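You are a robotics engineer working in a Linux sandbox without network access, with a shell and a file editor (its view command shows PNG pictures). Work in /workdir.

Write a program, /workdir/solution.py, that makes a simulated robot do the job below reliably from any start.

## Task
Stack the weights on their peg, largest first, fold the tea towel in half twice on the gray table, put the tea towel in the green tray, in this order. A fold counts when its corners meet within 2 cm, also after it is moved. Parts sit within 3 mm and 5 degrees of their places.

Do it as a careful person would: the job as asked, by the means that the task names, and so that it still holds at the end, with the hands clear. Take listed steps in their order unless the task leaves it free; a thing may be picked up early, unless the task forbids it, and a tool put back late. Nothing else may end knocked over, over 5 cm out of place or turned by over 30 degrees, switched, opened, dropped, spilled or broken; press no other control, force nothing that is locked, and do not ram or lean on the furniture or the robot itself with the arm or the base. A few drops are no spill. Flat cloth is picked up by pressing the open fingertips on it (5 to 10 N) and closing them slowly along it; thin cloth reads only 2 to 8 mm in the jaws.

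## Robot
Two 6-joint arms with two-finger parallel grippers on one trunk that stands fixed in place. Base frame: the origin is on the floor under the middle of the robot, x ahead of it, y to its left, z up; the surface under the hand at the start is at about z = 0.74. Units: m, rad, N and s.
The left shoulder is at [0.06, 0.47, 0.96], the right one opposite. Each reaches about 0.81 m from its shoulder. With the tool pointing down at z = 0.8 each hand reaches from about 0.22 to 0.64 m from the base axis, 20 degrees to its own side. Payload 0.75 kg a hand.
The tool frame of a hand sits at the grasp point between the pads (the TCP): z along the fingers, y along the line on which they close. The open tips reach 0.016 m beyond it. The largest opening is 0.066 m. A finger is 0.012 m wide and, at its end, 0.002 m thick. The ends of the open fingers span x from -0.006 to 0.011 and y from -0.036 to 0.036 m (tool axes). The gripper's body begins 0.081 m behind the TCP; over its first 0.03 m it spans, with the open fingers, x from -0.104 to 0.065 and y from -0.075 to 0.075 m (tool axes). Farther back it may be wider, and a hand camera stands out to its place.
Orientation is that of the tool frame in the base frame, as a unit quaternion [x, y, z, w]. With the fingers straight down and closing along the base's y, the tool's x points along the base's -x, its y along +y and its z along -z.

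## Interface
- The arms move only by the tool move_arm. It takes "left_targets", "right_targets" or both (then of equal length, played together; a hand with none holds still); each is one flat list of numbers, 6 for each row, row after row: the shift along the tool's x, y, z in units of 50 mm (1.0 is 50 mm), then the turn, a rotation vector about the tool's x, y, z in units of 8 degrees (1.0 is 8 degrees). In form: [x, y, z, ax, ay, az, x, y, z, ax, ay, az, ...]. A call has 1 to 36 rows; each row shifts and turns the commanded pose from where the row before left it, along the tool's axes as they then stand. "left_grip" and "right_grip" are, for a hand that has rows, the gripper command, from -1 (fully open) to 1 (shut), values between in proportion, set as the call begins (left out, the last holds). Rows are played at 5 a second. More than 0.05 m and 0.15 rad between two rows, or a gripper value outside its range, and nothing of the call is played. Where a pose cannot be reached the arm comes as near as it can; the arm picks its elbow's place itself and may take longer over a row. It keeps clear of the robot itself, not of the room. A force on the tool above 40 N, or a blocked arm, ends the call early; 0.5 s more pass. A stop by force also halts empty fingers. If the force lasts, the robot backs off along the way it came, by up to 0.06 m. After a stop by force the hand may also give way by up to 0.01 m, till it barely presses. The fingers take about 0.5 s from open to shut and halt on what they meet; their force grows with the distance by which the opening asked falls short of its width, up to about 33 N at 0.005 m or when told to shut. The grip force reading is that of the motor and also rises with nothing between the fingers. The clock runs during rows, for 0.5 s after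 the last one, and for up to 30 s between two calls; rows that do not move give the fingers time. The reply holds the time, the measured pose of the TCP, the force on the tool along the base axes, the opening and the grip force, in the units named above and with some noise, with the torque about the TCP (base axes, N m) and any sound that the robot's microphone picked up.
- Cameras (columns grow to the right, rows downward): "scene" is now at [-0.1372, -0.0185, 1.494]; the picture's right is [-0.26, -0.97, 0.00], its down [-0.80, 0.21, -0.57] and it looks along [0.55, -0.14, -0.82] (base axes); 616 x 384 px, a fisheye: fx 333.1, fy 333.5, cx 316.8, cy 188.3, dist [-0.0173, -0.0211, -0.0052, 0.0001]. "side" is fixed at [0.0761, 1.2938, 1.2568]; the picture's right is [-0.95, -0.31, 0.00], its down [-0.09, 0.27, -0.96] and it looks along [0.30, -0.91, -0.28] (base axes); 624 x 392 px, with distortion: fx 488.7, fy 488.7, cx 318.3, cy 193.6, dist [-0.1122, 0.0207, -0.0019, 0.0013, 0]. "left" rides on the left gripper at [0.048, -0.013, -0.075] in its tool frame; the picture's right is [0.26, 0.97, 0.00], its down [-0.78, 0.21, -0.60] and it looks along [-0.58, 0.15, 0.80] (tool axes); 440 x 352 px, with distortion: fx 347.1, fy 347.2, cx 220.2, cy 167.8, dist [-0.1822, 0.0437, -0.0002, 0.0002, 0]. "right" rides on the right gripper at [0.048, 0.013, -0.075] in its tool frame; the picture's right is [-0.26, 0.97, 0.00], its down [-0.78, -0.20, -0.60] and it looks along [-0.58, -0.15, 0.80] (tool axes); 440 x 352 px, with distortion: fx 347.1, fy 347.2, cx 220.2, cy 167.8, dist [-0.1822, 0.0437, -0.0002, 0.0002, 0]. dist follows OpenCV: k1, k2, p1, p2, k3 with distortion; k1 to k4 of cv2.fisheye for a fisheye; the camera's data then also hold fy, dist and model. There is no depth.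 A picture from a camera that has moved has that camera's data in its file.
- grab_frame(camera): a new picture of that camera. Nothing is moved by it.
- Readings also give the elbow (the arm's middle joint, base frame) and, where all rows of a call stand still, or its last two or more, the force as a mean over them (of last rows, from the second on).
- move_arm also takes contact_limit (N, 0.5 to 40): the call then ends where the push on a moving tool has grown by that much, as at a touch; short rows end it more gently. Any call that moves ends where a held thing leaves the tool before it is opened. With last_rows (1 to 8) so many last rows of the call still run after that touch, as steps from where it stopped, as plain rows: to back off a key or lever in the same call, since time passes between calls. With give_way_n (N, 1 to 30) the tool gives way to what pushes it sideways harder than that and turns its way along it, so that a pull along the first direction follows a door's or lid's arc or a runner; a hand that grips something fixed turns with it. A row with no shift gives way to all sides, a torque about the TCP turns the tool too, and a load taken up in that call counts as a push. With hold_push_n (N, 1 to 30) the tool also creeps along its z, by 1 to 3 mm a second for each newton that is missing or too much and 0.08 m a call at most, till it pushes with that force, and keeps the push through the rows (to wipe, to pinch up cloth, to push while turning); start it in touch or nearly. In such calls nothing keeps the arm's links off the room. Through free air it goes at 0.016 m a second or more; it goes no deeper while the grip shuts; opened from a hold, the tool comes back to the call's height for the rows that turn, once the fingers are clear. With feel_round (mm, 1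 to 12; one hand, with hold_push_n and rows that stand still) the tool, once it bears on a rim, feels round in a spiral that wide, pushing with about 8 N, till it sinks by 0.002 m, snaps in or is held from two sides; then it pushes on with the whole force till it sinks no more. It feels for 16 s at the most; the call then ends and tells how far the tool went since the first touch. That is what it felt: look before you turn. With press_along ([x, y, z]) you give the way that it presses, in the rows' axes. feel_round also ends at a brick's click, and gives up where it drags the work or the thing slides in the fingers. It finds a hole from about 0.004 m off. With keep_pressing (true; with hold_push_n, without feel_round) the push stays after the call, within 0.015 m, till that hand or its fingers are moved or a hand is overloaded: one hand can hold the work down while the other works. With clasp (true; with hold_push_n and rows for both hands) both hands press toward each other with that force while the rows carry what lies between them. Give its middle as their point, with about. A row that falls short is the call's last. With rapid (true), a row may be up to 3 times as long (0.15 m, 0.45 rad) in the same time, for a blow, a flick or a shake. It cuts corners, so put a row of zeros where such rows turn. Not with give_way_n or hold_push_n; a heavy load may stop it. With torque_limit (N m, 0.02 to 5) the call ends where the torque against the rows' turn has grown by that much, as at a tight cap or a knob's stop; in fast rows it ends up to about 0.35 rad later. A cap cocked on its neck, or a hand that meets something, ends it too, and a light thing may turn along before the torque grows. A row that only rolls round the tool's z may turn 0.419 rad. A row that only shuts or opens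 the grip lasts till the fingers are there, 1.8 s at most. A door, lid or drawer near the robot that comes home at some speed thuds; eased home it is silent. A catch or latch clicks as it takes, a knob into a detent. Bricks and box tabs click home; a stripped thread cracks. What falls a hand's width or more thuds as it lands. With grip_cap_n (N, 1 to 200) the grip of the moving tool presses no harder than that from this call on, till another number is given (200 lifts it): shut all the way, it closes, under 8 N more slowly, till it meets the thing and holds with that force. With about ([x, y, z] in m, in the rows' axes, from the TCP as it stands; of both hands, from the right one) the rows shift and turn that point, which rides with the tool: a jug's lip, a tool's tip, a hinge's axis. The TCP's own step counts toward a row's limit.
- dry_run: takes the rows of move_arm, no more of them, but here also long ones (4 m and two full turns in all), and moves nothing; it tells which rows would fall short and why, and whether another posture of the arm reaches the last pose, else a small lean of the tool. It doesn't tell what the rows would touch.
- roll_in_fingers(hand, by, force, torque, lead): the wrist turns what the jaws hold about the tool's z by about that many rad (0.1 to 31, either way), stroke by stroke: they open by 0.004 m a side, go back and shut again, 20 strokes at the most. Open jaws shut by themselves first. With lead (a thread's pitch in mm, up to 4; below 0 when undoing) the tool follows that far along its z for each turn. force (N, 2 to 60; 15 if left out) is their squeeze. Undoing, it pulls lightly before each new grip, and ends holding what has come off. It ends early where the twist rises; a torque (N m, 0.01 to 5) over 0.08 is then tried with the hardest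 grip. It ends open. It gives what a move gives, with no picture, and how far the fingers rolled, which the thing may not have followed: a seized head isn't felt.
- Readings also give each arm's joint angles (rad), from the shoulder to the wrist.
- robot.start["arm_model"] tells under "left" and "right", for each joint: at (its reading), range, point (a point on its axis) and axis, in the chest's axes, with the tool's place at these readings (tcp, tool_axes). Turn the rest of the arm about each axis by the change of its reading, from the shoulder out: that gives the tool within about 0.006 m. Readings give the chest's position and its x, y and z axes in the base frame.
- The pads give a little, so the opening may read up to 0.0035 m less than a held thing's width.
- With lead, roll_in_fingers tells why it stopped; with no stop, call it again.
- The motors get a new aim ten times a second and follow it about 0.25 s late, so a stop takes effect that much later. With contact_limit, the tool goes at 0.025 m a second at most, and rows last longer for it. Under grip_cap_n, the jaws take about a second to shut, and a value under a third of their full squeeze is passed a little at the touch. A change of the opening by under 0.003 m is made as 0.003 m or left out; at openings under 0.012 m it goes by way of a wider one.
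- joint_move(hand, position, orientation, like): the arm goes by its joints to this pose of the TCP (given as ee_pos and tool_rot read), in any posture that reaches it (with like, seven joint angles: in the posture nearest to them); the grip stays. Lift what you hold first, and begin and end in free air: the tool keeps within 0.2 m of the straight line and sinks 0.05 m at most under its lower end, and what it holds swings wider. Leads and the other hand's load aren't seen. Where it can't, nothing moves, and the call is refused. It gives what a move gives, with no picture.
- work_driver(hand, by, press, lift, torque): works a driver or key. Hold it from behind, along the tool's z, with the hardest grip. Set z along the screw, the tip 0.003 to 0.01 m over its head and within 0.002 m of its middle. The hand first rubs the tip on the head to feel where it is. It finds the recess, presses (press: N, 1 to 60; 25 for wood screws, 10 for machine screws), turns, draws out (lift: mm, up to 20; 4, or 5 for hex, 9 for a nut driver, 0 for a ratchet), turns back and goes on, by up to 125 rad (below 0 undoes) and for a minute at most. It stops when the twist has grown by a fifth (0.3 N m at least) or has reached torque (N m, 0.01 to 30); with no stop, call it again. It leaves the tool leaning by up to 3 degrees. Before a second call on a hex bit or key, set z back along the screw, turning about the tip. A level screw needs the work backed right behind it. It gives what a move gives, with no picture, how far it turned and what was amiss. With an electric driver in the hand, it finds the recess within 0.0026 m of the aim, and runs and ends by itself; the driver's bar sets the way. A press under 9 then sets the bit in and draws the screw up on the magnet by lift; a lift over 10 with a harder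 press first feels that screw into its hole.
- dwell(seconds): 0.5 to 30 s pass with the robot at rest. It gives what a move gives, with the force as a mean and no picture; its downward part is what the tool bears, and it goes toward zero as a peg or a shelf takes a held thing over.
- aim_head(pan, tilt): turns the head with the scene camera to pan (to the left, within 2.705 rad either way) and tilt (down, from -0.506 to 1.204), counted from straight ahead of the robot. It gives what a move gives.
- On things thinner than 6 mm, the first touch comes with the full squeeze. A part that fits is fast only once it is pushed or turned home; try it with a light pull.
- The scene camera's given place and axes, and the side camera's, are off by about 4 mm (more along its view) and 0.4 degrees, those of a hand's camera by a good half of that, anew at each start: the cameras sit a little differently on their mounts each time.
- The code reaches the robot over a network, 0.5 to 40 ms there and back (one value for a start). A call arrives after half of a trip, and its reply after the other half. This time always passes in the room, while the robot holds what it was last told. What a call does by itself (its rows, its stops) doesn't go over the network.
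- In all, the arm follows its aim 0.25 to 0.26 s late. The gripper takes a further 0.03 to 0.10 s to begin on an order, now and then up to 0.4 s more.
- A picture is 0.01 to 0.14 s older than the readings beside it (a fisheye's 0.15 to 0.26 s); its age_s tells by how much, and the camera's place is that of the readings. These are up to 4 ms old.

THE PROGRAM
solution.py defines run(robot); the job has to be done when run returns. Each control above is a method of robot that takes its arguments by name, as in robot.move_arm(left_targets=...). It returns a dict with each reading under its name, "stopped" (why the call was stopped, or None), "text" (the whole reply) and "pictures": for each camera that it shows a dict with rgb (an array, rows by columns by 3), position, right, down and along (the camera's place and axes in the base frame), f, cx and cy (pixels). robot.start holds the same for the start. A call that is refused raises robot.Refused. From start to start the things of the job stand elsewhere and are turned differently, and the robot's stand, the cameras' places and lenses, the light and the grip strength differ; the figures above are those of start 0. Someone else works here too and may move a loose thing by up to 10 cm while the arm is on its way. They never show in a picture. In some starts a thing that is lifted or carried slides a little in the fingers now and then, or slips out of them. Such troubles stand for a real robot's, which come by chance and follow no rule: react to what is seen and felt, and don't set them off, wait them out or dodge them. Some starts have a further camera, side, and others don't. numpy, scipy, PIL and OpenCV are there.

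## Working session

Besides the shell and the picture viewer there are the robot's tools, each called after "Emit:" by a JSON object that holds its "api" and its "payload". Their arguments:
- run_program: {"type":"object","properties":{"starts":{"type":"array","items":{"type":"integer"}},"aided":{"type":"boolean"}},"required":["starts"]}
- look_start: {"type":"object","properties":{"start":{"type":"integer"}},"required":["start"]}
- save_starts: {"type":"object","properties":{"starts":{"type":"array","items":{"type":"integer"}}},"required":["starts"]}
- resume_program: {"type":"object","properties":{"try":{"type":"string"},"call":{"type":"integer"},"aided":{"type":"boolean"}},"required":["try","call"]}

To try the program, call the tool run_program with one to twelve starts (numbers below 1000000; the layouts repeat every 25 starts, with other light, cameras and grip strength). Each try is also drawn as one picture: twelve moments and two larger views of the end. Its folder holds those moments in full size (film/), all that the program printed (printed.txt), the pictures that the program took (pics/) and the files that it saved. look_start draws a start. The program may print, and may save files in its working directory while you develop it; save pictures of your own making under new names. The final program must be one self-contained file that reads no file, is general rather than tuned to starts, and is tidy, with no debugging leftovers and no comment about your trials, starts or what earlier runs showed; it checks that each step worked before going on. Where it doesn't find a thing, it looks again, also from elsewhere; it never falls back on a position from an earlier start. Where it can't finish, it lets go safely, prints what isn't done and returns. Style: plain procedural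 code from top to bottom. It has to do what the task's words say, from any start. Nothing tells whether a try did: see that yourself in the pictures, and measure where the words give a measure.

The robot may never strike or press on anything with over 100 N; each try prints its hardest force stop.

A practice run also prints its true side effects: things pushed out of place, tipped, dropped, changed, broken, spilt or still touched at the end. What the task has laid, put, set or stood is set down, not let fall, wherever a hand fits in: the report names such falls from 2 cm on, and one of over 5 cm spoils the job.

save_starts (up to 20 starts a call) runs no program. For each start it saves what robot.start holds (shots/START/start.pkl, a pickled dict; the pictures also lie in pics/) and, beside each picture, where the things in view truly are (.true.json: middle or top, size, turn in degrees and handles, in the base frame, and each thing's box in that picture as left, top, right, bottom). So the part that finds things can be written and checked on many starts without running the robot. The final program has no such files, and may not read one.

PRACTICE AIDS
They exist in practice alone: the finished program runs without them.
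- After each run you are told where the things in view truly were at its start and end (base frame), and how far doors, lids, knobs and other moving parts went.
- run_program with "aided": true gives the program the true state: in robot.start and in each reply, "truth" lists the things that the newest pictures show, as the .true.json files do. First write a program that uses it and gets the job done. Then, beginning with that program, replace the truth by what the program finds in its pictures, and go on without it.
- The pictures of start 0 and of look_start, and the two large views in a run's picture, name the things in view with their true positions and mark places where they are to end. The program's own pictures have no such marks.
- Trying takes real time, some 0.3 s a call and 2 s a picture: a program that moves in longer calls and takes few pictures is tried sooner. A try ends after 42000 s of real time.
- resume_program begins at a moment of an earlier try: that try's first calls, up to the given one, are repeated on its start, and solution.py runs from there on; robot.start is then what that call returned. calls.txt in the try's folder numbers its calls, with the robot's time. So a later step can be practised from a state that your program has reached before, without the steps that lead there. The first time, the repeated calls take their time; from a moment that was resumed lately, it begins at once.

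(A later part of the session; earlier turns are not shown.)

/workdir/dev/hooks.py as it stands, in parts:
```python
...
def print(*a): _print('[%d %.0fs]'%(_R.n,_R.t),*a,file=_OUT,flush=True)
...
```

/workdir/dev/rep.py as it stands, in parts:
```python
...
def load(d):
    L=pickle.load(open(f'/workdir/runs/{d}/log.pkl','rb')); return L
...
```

View /workdir/view/c5.png

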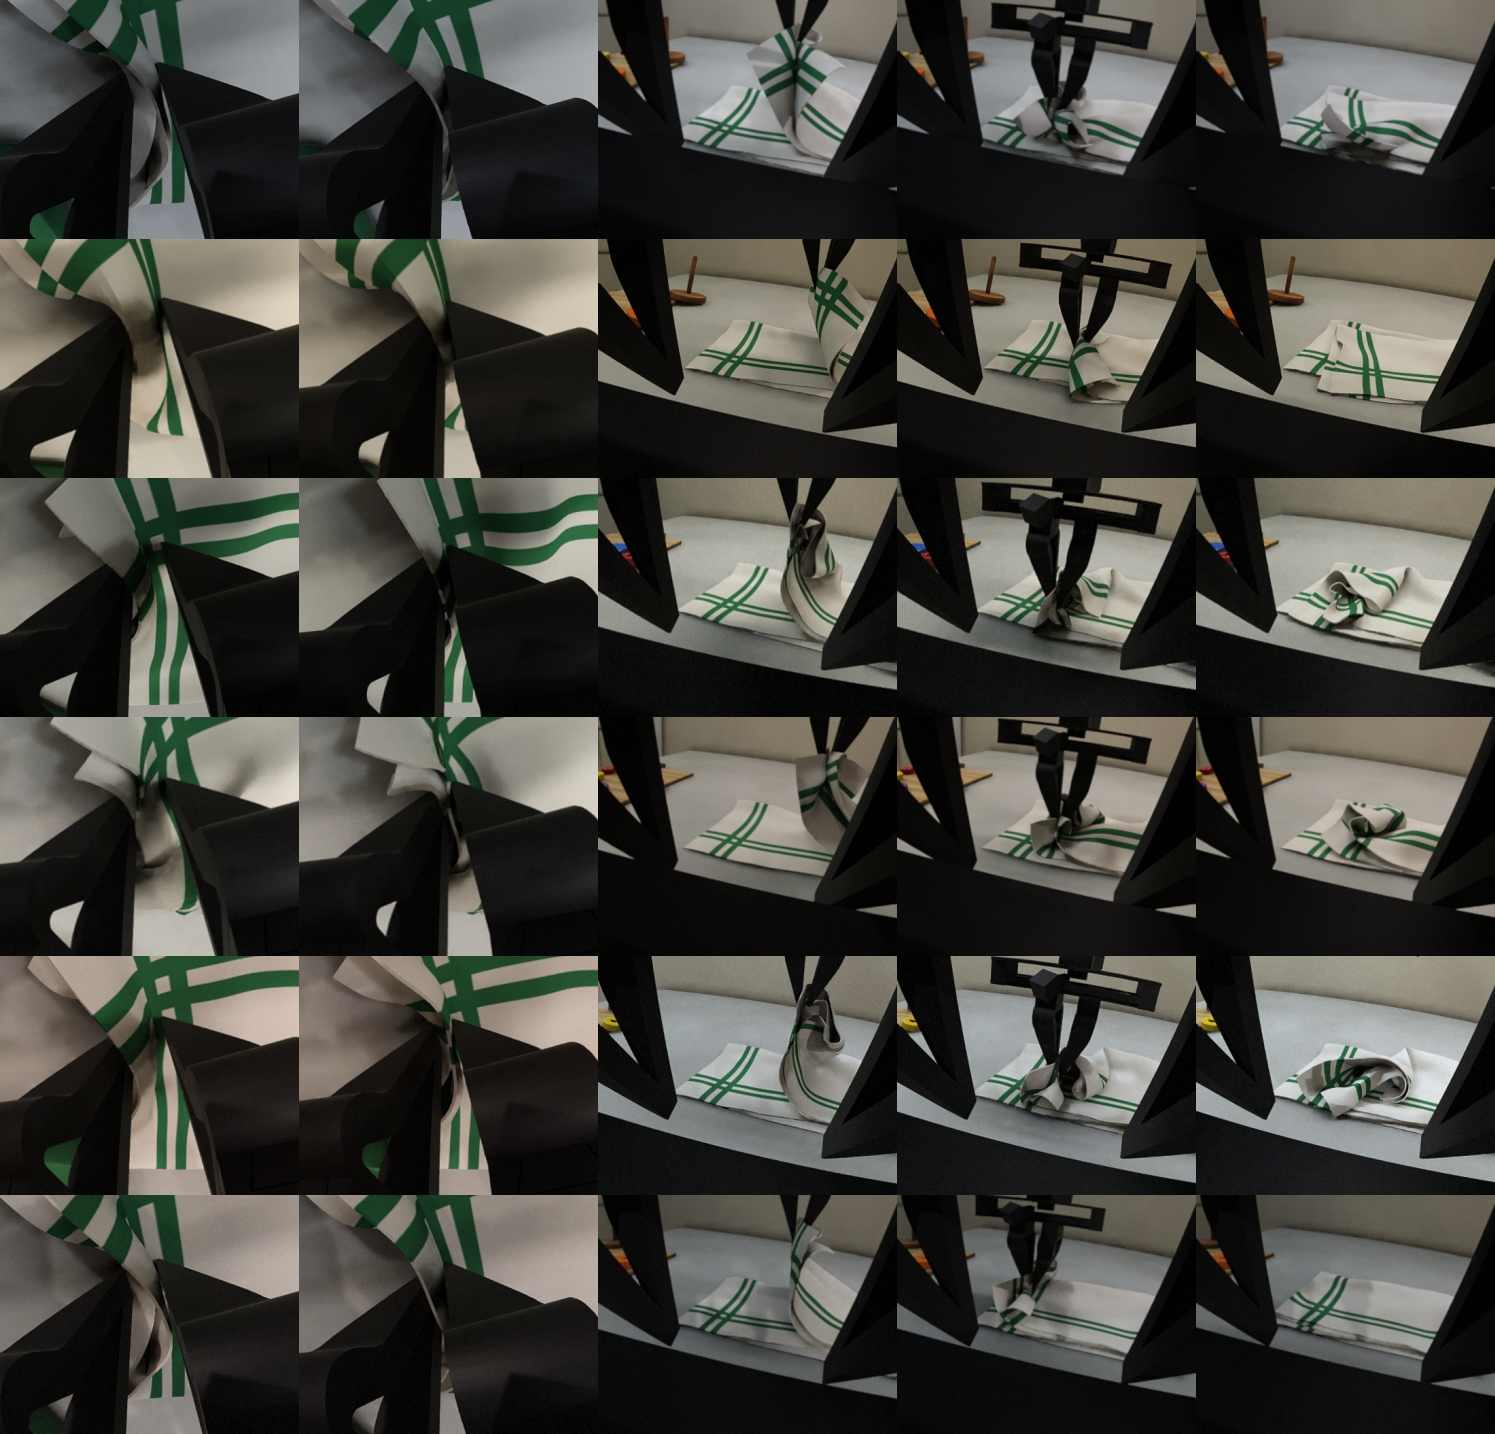

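```bash
cd /workdir
python3 - <<'E'
import json,glob,numpy as np
for s in range(25):
    T={}
    for f in glob.glob(f'/workdir/shots/{s}/pics/*.true.json'): T.update({t['name']:t for t in json.load(open(f))['things']})
    tr=T['linen tray']; a=np.radians(tr['yaw']); u=np.array([np.cos(a),np.sin(a)]); v=np.array([-u[1],u[0]])
    K=np.array([np.array(tr['top'][:2])+i*.135*u+j*.115*v for i,j in((1,1),(1,-1),(-1,-1),(-1,1))]); K=K[np.argsort(-K[:,1])[:2]]; K=K[np.argsort(K[:,0])]
    b=T['weights board']['centre']; t=T['tea towel']['centre']
    print('%2d edge %.3f towel near %.3f cy %+.3f | board near %.3f right %.3f | stand %s | tray left corners %s'%(s,T['gray table']['top'][0]-.39,t[0]-.16,t[1],b[0]-.15,b[1]-.095,T['peg stand']['centre'][:2],K.round(2).tolist()))
E
```

```text
 0 edge 0.242 towel near 0.322 cy -0.017 | board near 0.292 right 0.243 | stand [0.592, 0.283] | tray left corners [[0.4, -0.28], [0.63, -0.32]]
 1 edge 0.242 towel near 0.311 cy +0.047 | board near 0.302 right 0.300 | stand [0.58, 0.302] | tray left corners [[0.39, -0.19], [0.62, -0.21]]
 2 edge 0.292 towel near 0.397 cy -0.019 | board near 0.353 right 0.243 | stand [0.672, 0.369] | tray left corners [[0.55, -0.27], [0.78, -0.31]]
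 3 edge 0.242 towel near 0.281 cy -0.005 | board near 0.319 right 0.241 | stand [0.63, 0.335] | tray left corners [[0.43, -0.3], [0.65, -0.25]]Traceback (most recent call last):
  File "<stdin>", line 7, in <module>
KeyError: 'weights board'
```

```bash
cd /workdir && ls && wc -l src/*.py exp/*.py dev/*.py && ls runs | tail -30
```

```text
dev
exp
pics
runs
shots
solution.py
src
start0
view
   19 src/10_head.py
  174 src/20_geom.py
  128 src/30_motion.py
   76 src/35_scene.py
  173 src/40_calib.py
   26 exp/cal1.py
   16 exp/cal2.py
   33 exp/cloth1.py
   28 exp/cloth2.py
   29 exp/cloth3.py
   33 exp/cloth4.py
   42 exp/cloth5.py
   18 exp/common.py
    7 exp/hyst.py
    7 exp/known.py
   11 dev/build.py
   34 dev/cfit.py
   38 dev/geo.py
   30 dev/hooks.py
  580 dev/lib.py
   14 dev/mont.py
   29 dev/rep.py
   15 dev/t_cal.py
   22 dev/t_k.py
   34 dev/truepose.py
 1616 total
007_start5
007_start7
007_start8
007_start9
008_start0
008_start10
008_start5
008_start9
009_start0
009_start10
009_start2
009_start9
010_start0
010_start10
010_start2
010_start24
010_start7
010_start9
011_start0
011_start10
011_start2
011_start24
011_start7
011_start9
012_start0
012_start10
012_start2
012_start24
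012_start7
012_start9
```

```bash
cd /workdir && cat src/10_head.py src/20_geom.py src/30_motion.py
```

```text
"""Stack the ring weights on their peg, fold the tea towel twice and lay it in the green tray."""
import cv2
import numpy as np
from scipy.linalg import block_diag
from scipy.optimize import least_squares
from scipy.spatial.transform import Rotation

UP = np.array([0.0, 0.0, 1.0])
TABLE_Z = 0.74
OPENING = 0.066
TIP = 0.016
FINGER_CORNER = np.array([0.009, 0.033, TIP])
JOINTS = [0, 1, 3, 4, 5, 6]
REACH = 0.585
TRAY_HEIGHT = 0.03


class Trouble(Exception):
    """A step of the job could not be done."""
# ---------------------------------------------------------------- geometry

def unit(v):
    v = np.asarray(v, float)
    return v / (np.linalg.norm(v, axis=-1, keepdims=True) + 1e-12)


def turn(vector):
    return cv2.Rodrigues(np.asarray(vector, float))[0]


def turn_vector(matrix):
    return Rotation.from_matrix(matrix).as_rotvec()


def frame(position, rotation=np.eye(3)):
    pose = np.eye(4)
    pose[:3, :3], pose[:3, 3] = rotation, position
    return pose


def carry(pose, points):
    return np.asarray(points) @ pose[:3, :3].T + pose[:3, 3]


def shifted(pose, by):
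    return frame(pose[:3, 3] + by, pose[:3, :3])


def between(a, b, part):
    swing = turn(part * turn_vector(b[:3, :3] @ a[:3, :3].T))
    return frame(a[:3, 3] + part * (b[:3, 3] - a[:3, 3]), swing @ a[:3, :3])


def heading(angle):
    return np.array([np.cos(angle), np.sin(angle), 0.0])


def bearing(vector):
    return np.arctan2(vector[1], vector[0])


def attitude(yaw, lean=0.0, toward=None):
    """Tool axes with the hand camera facing `yaw` and the fingers leaning from straight down `toward` a bearing."""
    pivot = np.cross(heading(yaw if toward is None else toward), UP)
    return turn(lean * pivot) @ turn(yaw * UP) @ np.diag([-1.0, 1.0, -1.0])


# ---------------------------------------------------------------- cameras

def reported_pose(picture):
    axes = np.array([picture["right"], picture["down"], picture["along"]]).T
    return frame(picture["position"], Rotation.from_matrix(axes).as_matrix())


def project(picture, points, pose=None):
    """Pixels of base-frame points; what the lens cannot see lands far outside the picture."""
    pose = picture["pose"] if pose is None else pose
    local = (np.asarray(points) - pose[:3, 3]) @ pose[:3, :3]
    depth = np.maximum(local[..., 2], 1e-4)
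    x, y, k = local[..., 0] / depth, local[..., 1] / depth, picture["dist"]
    r2 = x * x + y * y + 1e-12
    if picture["model"] == "fisheye":
        t = np.arctan(np.sqrt(r2))
        gain = t * np.polyval([k[3], k[2], k[1], k[0], 1.0], t * t) / np.sqrt(r2)
        u, v = x * gain, y * gain
    else:
        x, y, r2 = np.clip(x, -3, 3), np.clip(y, -3, 3), np.minimum(r2, 2.0)
        gain = 1 + r2 * (k[0] + r2 * (k[1] + r2 * k[4]))
        u = x * gain + 2 * k[2] * x * y + k[3] * (r2 + 2 * x * x)
        v = y * gain + k[2] * (r2 + 2 * y * y) + 2 * k[3] * x * y
    return np.stack([u * picture["f"] + picture["cx"], v * picture["fy"] + picture["cy"]], -1)


def rays(picture, pixels, pose=None):
    pose = picture["pose"] if pose is None else pose
    lens = np.array([[picture["f"], 0, picture["cx"]], [0, picture["fy"], picture["cy"]], [0, 0, 1.0]])
    pixels, k = np.asarray(pixels, float).reshape(-1, 1, 2), np.asarray(picture["dist"], float)
    if picture["model"] == "fisheye":
        flat = cv2.fisheye.undistortPoints(pixels, lens, k)
    else:
        flat = cv2.undistortPointsIter(pixels, lens, k, None, None, (cv2.TERM_CRITERIA_COUNT, 20, 0))
    return unit(np.c_[flat.reshape(-1, 2), np.ones(len(flat))]) @ pose[:3, :3].T


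def on_level(picture, pixels, z, pose=None):
    """Where the rays of these pixels meet the level plane at height z."""
    pose = picture["pose"] if pose is None else pose
    way = rays(picture, pixels, pose)
    return pose[:3, 3] + way * ((z - pose[2, 3]) / np.minimum(way[:, 2], -1e-3))[:, None]


def sample(image, pixels, outside=0):
    pixels = np.asarray(pixels, np.float32)
    return cv2.remap(image, pixels[..., 0], pixels[..., 1], cv2.INTER_LINEAR, borderValue=(outside,) * 4)


# ---------------------------------------------------------------- arm kinematics

def make_arm(robot, hand):
    start, model = robot.start, robot.start["arm_model"][hand]
    chest = frame(start["chest position"], Rotation.from_matrix(np.array(start["chest axes"]).T).as_matrix())
    tool = chest @ frame(model["tcp"], Rotation.from_matrix(np.array(model["tool_axes"]).T).as_matrix())
    at = np.array(model["at"])[JOINTS]
    arm = dict(hand=hand, at=at, q=at.copy(), range=np.array(model["range"])[JOINTS], tool=tool,
               axes=unit(np.array(model["axis"])[JOINTS]) @ chest[:3, :3].T,
               points=carry(chest, np.array(model["point"])[JOINTS]),
               given_mount=np.linalg.inv(tool) @ reported_pose(start["pictures"][hand]),
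               errors=np.zeros(14), way=np.zeros(6), trim=np.zeros(6), aim=tool)
    arm["range"][2, 0] = 0.3
    arm["shoulder"], arm["wrist"] = arm["points"][1], np.linalg.norm(tool[:3, 3] - arm["points"][4])
    take_reading(arm, start)
    return arm


def forward(arm, q):
    """Tool pose and Jacobian at these joint angles."""
    rotation, shift, axes, points = np.eye(3), np.zeros(3), [], []
    for axis, point, angle in zip(arm["axes"], arm["points"], q - arm["at"]):
        axes.append(rotation @ axis)
        points.append(rotation @ point + shift)
        rotation = rotation @ turn(axis * angle)
        shift = points[-1] - rotation @ point
    pose = frame(shift, rotation) @ arm["tool"]
    return pose, np.vstack([np.cross(axes, pose[:3, 3] - points).T, np.transpose(axes)])


def inverse(arm, pose, q):
    """Joint angles near q that bring the tool to the pose, or as near as they can."""
    for _ in range(25):
        now, jacobian = forward(arm, q)
        miss = np.r_[pose[:3, 3] - now[:3, 3], turn_vector(pose[:3, :3] @ now[:3, :3].T)]
        if np.abs(miss).max() < 2e-5:
            break
        step = np.linalg.solve(jacobian.T @ jacobian + 1e-6 * np.eye(6), jacobian.T @ miss)
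        q = np.clip(q + step * min(1.0, 0.4 / np.abs(step).max()), *arm["range"].T)
    return q


def joint_errors(q, errors):
    """True minus read joint angles: fixed offsets, and the sag of shoulder and elbow as the arm reaches out."""
    forearm = np.sin(q[1] + q[2])
    return errors[:6] + np.array([0, errors[12] * (np.sin(q[1]) + forearm - 1.3), errors[13] * (forearm - 1), 0, 0, 0])


def true_pose(arm, q, errors=None):
    return forward(arm, q + joint_errors(q, arm["errors"] if errors is None else errors))[0]


def camera_mount(arm, errors):
    given = arm["given_mount"]
    return frame(given[:3, 3] + errors[6:9], turn(errors[9:12]) @ given[:3, :3])


def take_reading(arm, reply):
    hand = arm["hand"]
    arm["read"] = frame(reply[hand + "_ee_pos"], Rotation.from_quat(reply[hand + "_tool_rot"]).as_matrix())
    arm["q"] = inverse(arm, arm["read"], np.array(reply[hand + "_joint angles"])[JOINTS])
    arm["pose"] = true_pose(arm, arm["q"])
    arm["width"], arm["force"] = reply[hand + "_width"], np.array(reply[hand + "_ft_force"])


def overreach(arm, pose):
    """How far the wrist would be beyond its comfortable range; negative within it."""
    out = pose[:3, 3] - arm["wrist"] * pose[:3, 2] - arm["shoulder"]
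    return np.linalg.norm(out) + 0.3 * max(0.0, -out[2] - 0.02) - REACH


def drawn_in(arm, pose, margin=0.01):
    """The pose, shifted toward the shoulder as far as reaching it needs."""
    for _ in range(3):
        inward = -heading(bearing(pose[:3, 3] - arm["wrist"] * pose[:3, 2] - arm["shoulder"]))
        pose = shifted(pose, max(0.0, overreach(arm, pose) + margin) * inward)
    return pose
# ---------------------------------------------------------------- motion

def play(robot, plans, widths=None, **options):
    """Play equally long lists of aims, given as (arm, aims). Returns why the motion was stopped, or None."""
    for first in range(0, len(plans[0][1]), 36):
        call = dict(options)
        for k, (arm, aims) in enumerate(plans):
            rows = []
            for aim in aims[first:first + 36]:
                step = np.linalg.inv(arm["aim"]) @ aim
                shift, swing = step[:3, 3], turn_vector(step[:3, :3])
                part = min(1.0, 0.049 / (np.linalg.norm(shift) + 1e-9), 0.145 / (np.linalg.norm(swing) + 1e-9))
                rows += [*(part * shift / 0.05), *(part * swing / np.radians(8))]
                arm["aim"] = arm["aim"] @ frame(part * shift, turn(part * swing))
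            call[arm["hand"] + "_targets"] = [round(float(v), 6) for v in rows]
            if widths is not None:
                call[arm["hand"] + "_grip"] = float(np.clip(1 - 2 * widths[k] / OPENING, -1, 1))
        reply = robot.move_arm(**call)
        stopped = reply["stopped"] or next((key for key in reply if "out of reach" in key), None)
        for arm, _ in plans:
            take_reading(arm, reply)
            if stopped or "hold_push_n" in options:
                arm["aim"], arm["way"] = arm["read"], np.zeros(6)
        if stopped:
            return stopped
    return None


def joint_lag(q, way):
    """How far friction and gravity keep each joint from its aim, for joints that last turned this way."""
    out = np.sin(q[1] + 0.2) + np.sin(q[1] + q[2]) - 1.1
    return np.array([0.0025, 0.015 + 0.006 * out, 0.008, 0.003, 0.003, 0.003]) * way - [0, 0.003 + 0.02 * out, 0, 0, 0, 0]


def lead_aims(arm, poses):
    """Aims that take the true tool along these poses: each joint is led by as much as it lags."""
    q, aims = arm["q"], []
    for pose in poses:
        goal = inverse(arm, pose, q + joint_errors(q, arm["errors"])) - joint_errors(q, arm["errors"])
        arm["way"] = np.clip(arm["way"] + (goal - q) / 0.002, -1, 1)
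        aims.append(forward(arm, np.clip(goal + joint_lag(goal, arm["way"]) + arm["trim"], *arm["range"].T))[0])
        q = goal
    return aims


def learn_trim(arm):
    """After a move through free air, note the part of the lag that joint_lag does not explain."""
    lag = inverse(arm, arm["aim"], arm["q"]) - arm["q"]
    arm["trim"] += 0.7 * (np.clip(lag - joint_lag(arm["q"], arm["way"]), -0.06, 0.06) - arm["trim"])


def travel(robot, routes, speed=0.2, rest=1, widths=None, free=True, **options):
    """Move arms together through equally many waypoints, given as (arm, poses), easing in and out."""
    paths = [[arm["pose"]] + list(poses) for arm, poses in routes]
    legs = [max(max(np.linalg.norm(path[i + 1][:3, 3] - path[i][:3, 3]) / speed,
                    np.linalg.norm(turn_vector(path[i + 1][:3, :3] @ path[i][:3, :3].T)) / min(0.6, 6 * speed))
                for path in paths) for i in range(len(paths[0]) - 1)]
    marks = np.r_[0, np.cumsum(np.maximum(legs, 1e-6))]
    count = int(np.ceil(marks[-1] * 5)) + 1
    pace = np.minimum(1.0, 0.5 * np.minimum(np.arange(count) + 1, count - np.arange(count)))
    places = np.interp(np.cumsum(pace) / pace.sum() * marks[-1], marks, np.arange(len(marks)))
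    plans = []
    for (arm, _), path in zip(routes, paths):
        index = np.minimum(places.astype(int), len(legs) - 1)
        aims = lead_aims(arm, [drawn_in(arm, between(path[i], path[i + 1], at - i), -0.008) for i, at in zip(index, places)])
        plans.append((arm, aims + aims[-1:] * rest))
    stopped = play(robot, plans, widths, **options)
    if free and not stopped:
        for arm, _ in routes:
            learn_trim(arm)
    return stopped


def settle(robot, goals, within=0.001, tries=4):
    """Nudge hands, given as (arm, pose), till their readings show them at the pose."""
    steer = [0, 1, 4]
    for _ in range(tries):
        plans = []
        for arm, pose in goals:
            miss = pose[:3, 3] - arm["pose"][:3, 3]
            if np.linalg.norm(miss * [1, 1, 0.7]) < within:
                continue
            levers = forward(arm, arm["q"])[1][:3, steer]
            step = np.zeros(6)
            step[steer] = np.clip(np.linalg.solve(levers, miss), -0.04, 0.04)
            step[steer] *= np.abs(step[steer]) * np.linalg.norm(levers, axis=0) > 0.5 * within
            way = np.where(step == 0, arm["way"], np.clip(arm["way"] + 1.5 * np.sign(step), -1, 1))
            step += joint_lag(arm["q"], way) - joint_lag(arm["q"], arm["way"])
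            arm["way"] = way
            plans.append((arm, [forward(arm, inverse(arm, arm["aim"], arm["q"]) + step)[0]] * 2))
        if not plans:
            return None
        stopped = play(robot, plans)
        if stopped:
            return stopped
    return None


def go(robot, arm, *poses, width=None, **options):
    return travel(robot, [(arm, poses)], widths=None if width is None else [width], **options)


def set_jaws(robot, arms, width, rows=3, **options):
    return play(robot, [(arm, [arm["aim"]] * rows) for arm in arms], [width] * len(arms), **options)


def hand_picture(robot, arm):
    picture = dict(robot.grab_frame(camera=arm["hand"])["pictures"][arm["hand"]])
    picture["q"] = inverse(arm, reported_pose(picture) @ np.linalg.inv(arm["given_mount"]), arm["q"])
    picture["tool"] = true_pose(arm, picture["q"])
    picture["pose"] = picture["tool"] @ camera_mount(arm, arm["errors"])
    picture["hand"], picture["width"] = arm["hand"], arm["width"]
    return picture


def scene_picture(robot):
    picture = dict(robot.grab_frame(camera="scene")["pictures"]["scene"])
    picture["pose"] = reported_pose(picture)
    return picture


def park(robot, arms):
    """Lift the hands and take them out of the head camera's view of the table."""
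    routes = []
    for arm in arms:
        lifted = shifted(arm["pose"], max(0.0, TABLE_Z + 0.17 - arm["pose"][2, 3]) * UP)
        routes.append((arm, [lifted, frame([0.27, 1.4 * arm["shoulder"][1], TABLE_Z + 0.27], attitude(0.0))]))
    travel(robot, routes, widths=[OPENING] * len(arms))
```

```bash
cd /workdir && cat src/35_scene.py src/40_calib.py
```

```text
# ---------------------------------------------------------------- the table as the head camera sees it

def greenness(rgb):
    return (rgb[..., 1] - np.maximum(rgb[..., 0], 0.5 * (rgb[..., 0] + rgb[..., 2]))) / (rgb[..., 1] + 0.1)


def table_grid(low, high, cell, z=TABLE_Z + 0.002):
    x, y = np.meshgrid(np.arange(low[0], high[0], cell), np.arange(low[1], high[1], cell), indexing="ij")
    return np.stack([x, y, np.full_like(x, z)], -1)


def disc(size):
    return cv2.getStructuringElement(cv2.MORPH_ELLIPSE, (size, size))


def opened(mask, size):
    return cv2.morphologyEx(mask.astype(np.uint8), cv2.MORPH_OPEN, disc(size)) > 0


def closed(mask, size):
    return cv2.morphologyEx(mask.astype(np.uint8), cv2.MORPH_CLOSE, disc(size)) > 0


def grown(mask, size):
    return cv2.dilate(mask.astype(np.uint8), disc(size)) > 0


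def largest(mask):
    count, labels, stats, _ = cv2.connectedComponentsWithStats(mask.astype(np.uint8))
    return labels == (1 + np.argmax(stats[1:, 4]) if count > 1 else -1)


def rectangle(points):
    """Middle, unit axes and half lengths of the tightest rectangle; the long side comes first."""
    corners = cv2.boxPoints(cv2.minAreaRect((points[:, :2] * 1000).astype(np.float32))) / 1000
    corners = np.c_[corners, np.full(4, points[0, 2])]
    sides = sorted([corners[1] - corners[0], corners[2] - corners[1]], key=np.linalg.norm, reverse=True)
    return dict(middle=corners.mean(0), axes=unit(sides), half=np.linalg.norm(sides, axis=1) / 2)


def balanced(rgb):
    """The picture without its colour cast, scaled so that the table and the towel are about 1."""
    rgb = rgb.astype(np.float32)
    flat = cv2.blur(rgb, (5, 5))[::4, ::4].reshape(-1, 3)
    tint = np.ptp(flat, axis=1) / (flat.max(1) + 1)
    pale = flat[tint < max(0.22, np.percentile(tint, 5))]
    return rgb / np.maximum(np.median(pale[pale.min(1) >= 0.75 * np.percentile(pale.min(1), 97)], axis=0), 1)


def overview(picture, z=TABLE_Z + 0.002):
    grid = table_grid((0.12, -0.85), (1.0, 0.7), 0.002, z)
    return grid, sample(balanced(picture["rgb"]), project(picture, grid))


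def find_tray(picture):
    """The tray's footprint is green both at the height of its foot and at that of its rim."""
    grid, foot = overview(picture, TABLE_Z)
    rim = overview(picture, TABLE_Z + TRAY_HEIGHT)[1]
    mask = largest(opened(closed(greenness(foot) > 0.15, 3) & closed(greenness(rim) > 0.15, 3), 17))
    return rectangle(grid[mask]) if mask.sum() * 0.002 ** 2 > 0.03 else None


def find_stripes(picture):
    """Points on the towel's green stripes."""
    grid, view = overview(picture)
    green = greenness(view)
    solid = grown(opened(closed(green > 0.15, 3), 17), 13)
    pale = cv2.blur((view.min(2) > 0.6).astype(np.float32), (21, 21)) > 0.35
    stripes = (cv2.GaussianBlur(green, (0, 0), 1.5) > 0.07) & pale & ~solid
    return grid[stripes & largest(grown(stripes, 21))]


def find_flat_towel(picture):
    stripes = find_stripes(picture)
    towel = rectangle(stripes) if len(stripes) > 500 else None
    return towel if towel and towel["half"][1] > 0.1 else None
# ---------------------------------------------------------------- calibration of arms and cameras

def finger_mask(picture):
    """The robot's own black parts in a picture, with a margin."""
    rgb = cv2.GaussianBlur(picture["rgb"], (0, 0), 1.0).astype(np.float32)
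    level = np.percentile(rgb.max(2), 90)
    dark = (rgb.max(2) < 0.33 * level) & (np.ptp(rgb, axis=2) < 0.3 * rgb.max(2) + 4)
    dark = cv2.morphologyEx(dark.astype(np.uint8), cv2.MORPH_OPEN, np.ones((3, 3)))
    _, labels, stats, _ = cv2.connectedComponentsWithStats(dark)
    return cv2.dilate(dark * (stats[labels, 4] > 2500), np.ones((7, 7))) > 0


def stripe_equations(pictures, towel, blur):
    """Normal equations for the shifts and turns of all cameras that make their views of the stripes agree."""
    cell = min(0.003, 0.75 * blur)
    extent = towel["half"] @ np.abs(towel["axes"]) + 2 * blur
    grid = table_grid(towel["middle"] - extent, towel["middle"] + extent, cell)
    inside = (np.abs((grid - towel["middle"]) @ towel["axes"].T) < towel["half"] + blur - 0.006).all(2)
    stride = max(1, int(1.5 * blur / cell))
    points = grid[::stride, ::stride].reshape(-1, 3)
    layers = []
    for picture in pictures:
        view = sample(picture["stripes"], project(picture, grid))
        view[~inside, 0] = 0
        green, seen = cv2.split(cv2.GaussianBlur(view, (0, 0), blur / cell))
        green /= np.maximum(seen, 0.1)
        layers.append([part[::stride, ::stride].ravel() for part in (green, seen > 0.93, *np.gradient(green, cell))])
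    green, seen, along_x, along_y = np.transpose(layers, (1, 0, 2))
    used = (seen.sum(0) >= 2) & ((green * seen).max(0) > 0.04)
    used &= (np.abs((points - towel["middle"]) @ towel["axes"].T) < towel["half"] - 0.012).all(1)
    green, seen, points = green[:, used], seen[:, used], points[used]
    miss = (green - (green * seen).sum(0) / seen.sum(0)) * seen
    blocks = []
    for k, picture in enumerate(pictures):
        ray = points - picture["pose"][:3, 3]
        gx, gy = along_x[k, used], along_y[k, used]
        slope = np.c_[gx, gy, -(gx * ray[:, 0] + gy * ray[:, 1]) / ray[:, 2]]
        blocks.append(-np.c_[slope, np.cross(ray, slope)] * seen[k][:, None])
    shared = np.hstack(blocks) / np.sqrt(seen.sum(0))[:, None]
    matrix = -shared.T @ shared
    for k, block in enumerate(blocks):
        matrix[6 * k:6 * k + 6, 6 * k:6 * k + 6] += block.T @ block
    noise = 8 * (miss ** 2).sum() / seen.sum()
    misfit = np.sqrt((miss ** 2).sum(1) / ((green ** 2 * seen).sum(1) + 1))
    return matrix / noise, -np.concatenate([block.T @ m for block, m in zip(blocks, miss)]) / noise, misfit


def expected_pose(picture, arms, errors):
    if "q" not in picture:
        return reported_pose(picture)
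    k = [arm["hand"] for arm in arms].index(picture["hand"])
    own = errors[14 * k:14 * k + 14]
    return true_pose(arms[k], picture["q"], own) @ camera_mount(arms[k], own)


def gap(a, b):
    return np.r_[a[:3, 3] - b[:3, 3], cv2.Rodrigues(a[:3, :3] @ b[:3, :3].T)[0].ravel()]


def fingertip_offset(arm, pictures):
    """How far the hand camera sits off its given place, judged by where it sees the corners of the open fingertips."""
    gray = cv2.GaussianBlur(np.percentile([p["rgb"].mean(2) for p in pictures], 65, axis=0).astype(np.float32), (0, 0), 0.7)
    corners, seen = FINGER_CORNER * [[1, -1, 1], [1, 1, 1]], []
    for corner in corners:
        guess, beyond = project(pictures[0], [corner, corner * [1, 0.98, 1] + [0.001, 0, 0.001]], arm["given_mount"])
        window = guess + np.stack(np.meshgrid(*[np.arange(-26, 26, 0.25)] * 2), -1)
        shade = sample(gray, window)
        finger = window[largest(shade < np.percentile(shade, [3, 85]).mean())]
        reach = finger @ unit(beyond - guess)
        seen.append(finger[reach > reach.max() - 0.5].mean(0))
    return least_squares(lambda by: (project(pictures[0], corners, shifted(arm["given_mount"], by)) - seen).ravel(),
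                         np.zeros(3), x_scale=0.001).x


def error_prior(arm, pictures):
    """Equations, scaled to unit noise, for what is known of an arm's errors before it has looked at the towel."""
    spread = np.r_[0.03, 0.02, 0.03, 0.06, 0.04, 0.06, [0.0002] * 3, [0.003] * 3, 0.005, 0.005]
    rows = [np.diag(1 / spread)] + [np.c_[forward(arm, p["q"])[1][:3], np.zeros((3, 8))] / 0.007 for p in pictures]
    values = np.zeros(sum(map(len, rows)))
    values[6:9] = fingertip_offset(arm, pictures) / spread[6:9]
    return np.vstack(rows), values


def stripe_crossings(picture):
    """Pixels of the small pale squares that the double stripes enclose where they cross."""
    green, free = cv2.split(picture["stripes"])
    count, labels, stats, middles = cv2.connectedComponentsWithStats((green < 0.5).astype(np.uint8), connectivity=4)
    found = []
    for k in range(1, count):
        x, y, wide, high, area = stats[k]
        if 8 < area < 900 and min(x, y) > 3 and x + wide < labels.shape[1] - 3 and y + high < labels.shape[0] - 3:
            size = np.ptp(on_level(picture, np.argwhere(labels == k)[:, ::-1], TABLE_Z), axis=0)[:2]
            if 0.003 < size.min() and size.max() < 0.013 and free[labels == k].all():
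                found.append(middles[k])
    return found


def rough_errors(arm, pictures, towel, rows, values):
    """A first estimate of an arm's errors: each crossing of the stripes has to lie in one place in all its pictures."""
    sightings = []
    for picture in pictures:
        for pixel in stripe_crossings(picture):
            place = towel["axes"] @ (on_level(picture, pixel, TABLE_Z)[0] - towel["middle"])
            if np.abs(np.abs(place) - towel["half"] + 0.045).max() < 0.08:
                sightings.append((picture["q"], rays(picture, pixel, np.eye(4))[0], (place > 0) @ [1, 2]))
    if len(sightings) < 8:
        raise Trouble("the hand cameras do not see the towel's stripes")
    corner = np.array([k for _, _, k in sightings])
    average = (corner[:, None] == corner) / np.bincount(corner)[corner]

    def misses(errors):
        poses = np.array([true_pose(arm, q, errors) @ camera_mount(arm, errors) for q, _, _ in sightings])
        ways = np.array([pose[:3, :3] @ ray for pose, (_, ray, _) in zip(poses, sightings)])
        places = poses[:, :2, 3] + ways[:, :2] * ((TABLE_Z + 0.002 - poses[:, 2, 3]) / ways[:, 2])[:, None]
        return np.r_[(places - average @ places).ravel() / 0.0015, rows @ errors - values]

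    return least_squares(misses, np.zeros(14), x_scale=0.01, loss="soft_l1", f_scale=2.0).x


def fit_errors(arms, pictures, towel):
    """Find the arms' joint offsets and all cameras' true poses from pictures of the flat towel. Returns their misfits."""
    for picture in pictures:
        free = ~finger_mask(picture)
        green = greenness(balanced(picture["rgb"]))
        green = np.clip((green - 0.04) / 0.27, 0, 1)
        picture["stripes"] = np.dstack([green * free, free]).astype(np.float32)
    own = [[p for p in pictures if p.get("hand") == arm["hand"]] for arm in arms]
    priors = [error_prior(arm, views) for arm, views in zip(arms, own)]
    errors = np.concatenate([rough_errors(arm, views, towel, *prior) for arm, views, prior in zip(arms, own, priors)])
    known, values = block_diag(*[rows for rows, _ in priors]), np.concatenate([values for _, values in priors])
    n = 6 * len(pictures)
    for picture in pictures:
        picture["pose"] = expected_pose(picture, arms, errors)
    for blur in (0.016, 0.016, 0.012, 0.008, 0.008, 0.005, 0.003, 0.003, 0.002, 0.002):
        matrix, vector = np.zeros((n + len(errors),) * 2), np.zeros(n + len(errors))
        towel = find_flat_towel(pictures[0]) or towel
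        matrix[:n, :n], vector[:n], misfit = stripe_equations(pictures, towel, blur)
        matrix[n:, n:], vector[n:] = known.T @ known, known.T @ (values - known @ errors)
        for k, picture in enumerate(pictures):
            expected = expected_pose(picture, arms, errors)
            rows = np.zeros((6, len(vector)))
            rows[:, 6 * k:6 * k + 6] = np.eye(6)
            rows[:, n:] = np.transpose([gap(expected, expected_pose(picture, arms, errors + step)) / 1e-4
                                        for step in 1e-4 * np.eye(len(errors))])
            slack = np.repeat([0.0004, 0.002] if "q" in picture else [0.005, 0.008], 3)
            matrix += rows.T @ (rows / slack[:, None] ** 2)
            vector += rows.T @ (gap(expected, picture["pose"]) / slack ** 2)
        step = np.linalg.solve(matrix, vector)
        errors = errors + step[n:]
        for picture, move in zip(pictures, step[:n].reshape(-1, 6)):
            picture["pose"] = frame(picture["pose"][:3, 3] + move[:3], turn(move[3:]) @ picture["pose"][:3, :3])
    for k, arm in enumerate(arms):
        arm["errors"] = errors[14 * k:14 * k + 14]
        arm["pose"] = true_pose(arm, arm["q"])
    return misfit


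def calibration_tour(robot, arms, towel):
    """Picture the towel's corners with both hands, from many sides."""
    views = [(-0.12, 0.17, 0.27, 0.0, -0.25, 0.0), (-0.11, 0.18, 0.15, -1.0, -0.35, 0.0), (-0.14, 0.21, 0.15, 0.0, 0.0, 0.35),
             (-0.12, 0.18, 0.15, 1.0, -0.1, 0.0), (-0.11, 0.17, 0.15, 2.2, -0.45, 0.0), (0.08, 0.19, 0.15, 2.4, -0.45, 0.0),
             (0.06, 0.17, 0.15, 1.4, -0.1, 0.0), (0.0, 0.17, 0.15, 0.5, 0.25, 0.0), (0.06, 0.2, 0.15, -0.9, -0.15, 0.0),
             (0.04, 0.18, 0.15, 0.0, 0.0, -0.35), (-0.03, 0.17, 0.27, 0.3, 0.0, 0.0)]
    pictures = []
    for ahead, aside, height, yaw, lean, roll in views:
        routes = []
        for arm, side in zip(arms, (1, -1)):
            place = towel["middle"] + [ahead, side * aside, height]
            facing = bearing(place - arm["shoulder"]) + side * yaw
            routes.append((arm, [drawn_in(arm, frame(place, turn(heading(facing) * roll * side) @ attitude(facing, lean)))]))
        travel(robot, routes, rest=2)
        pictures += [hand_picture(robot, arm) for arm in arms]
    return pictures
```

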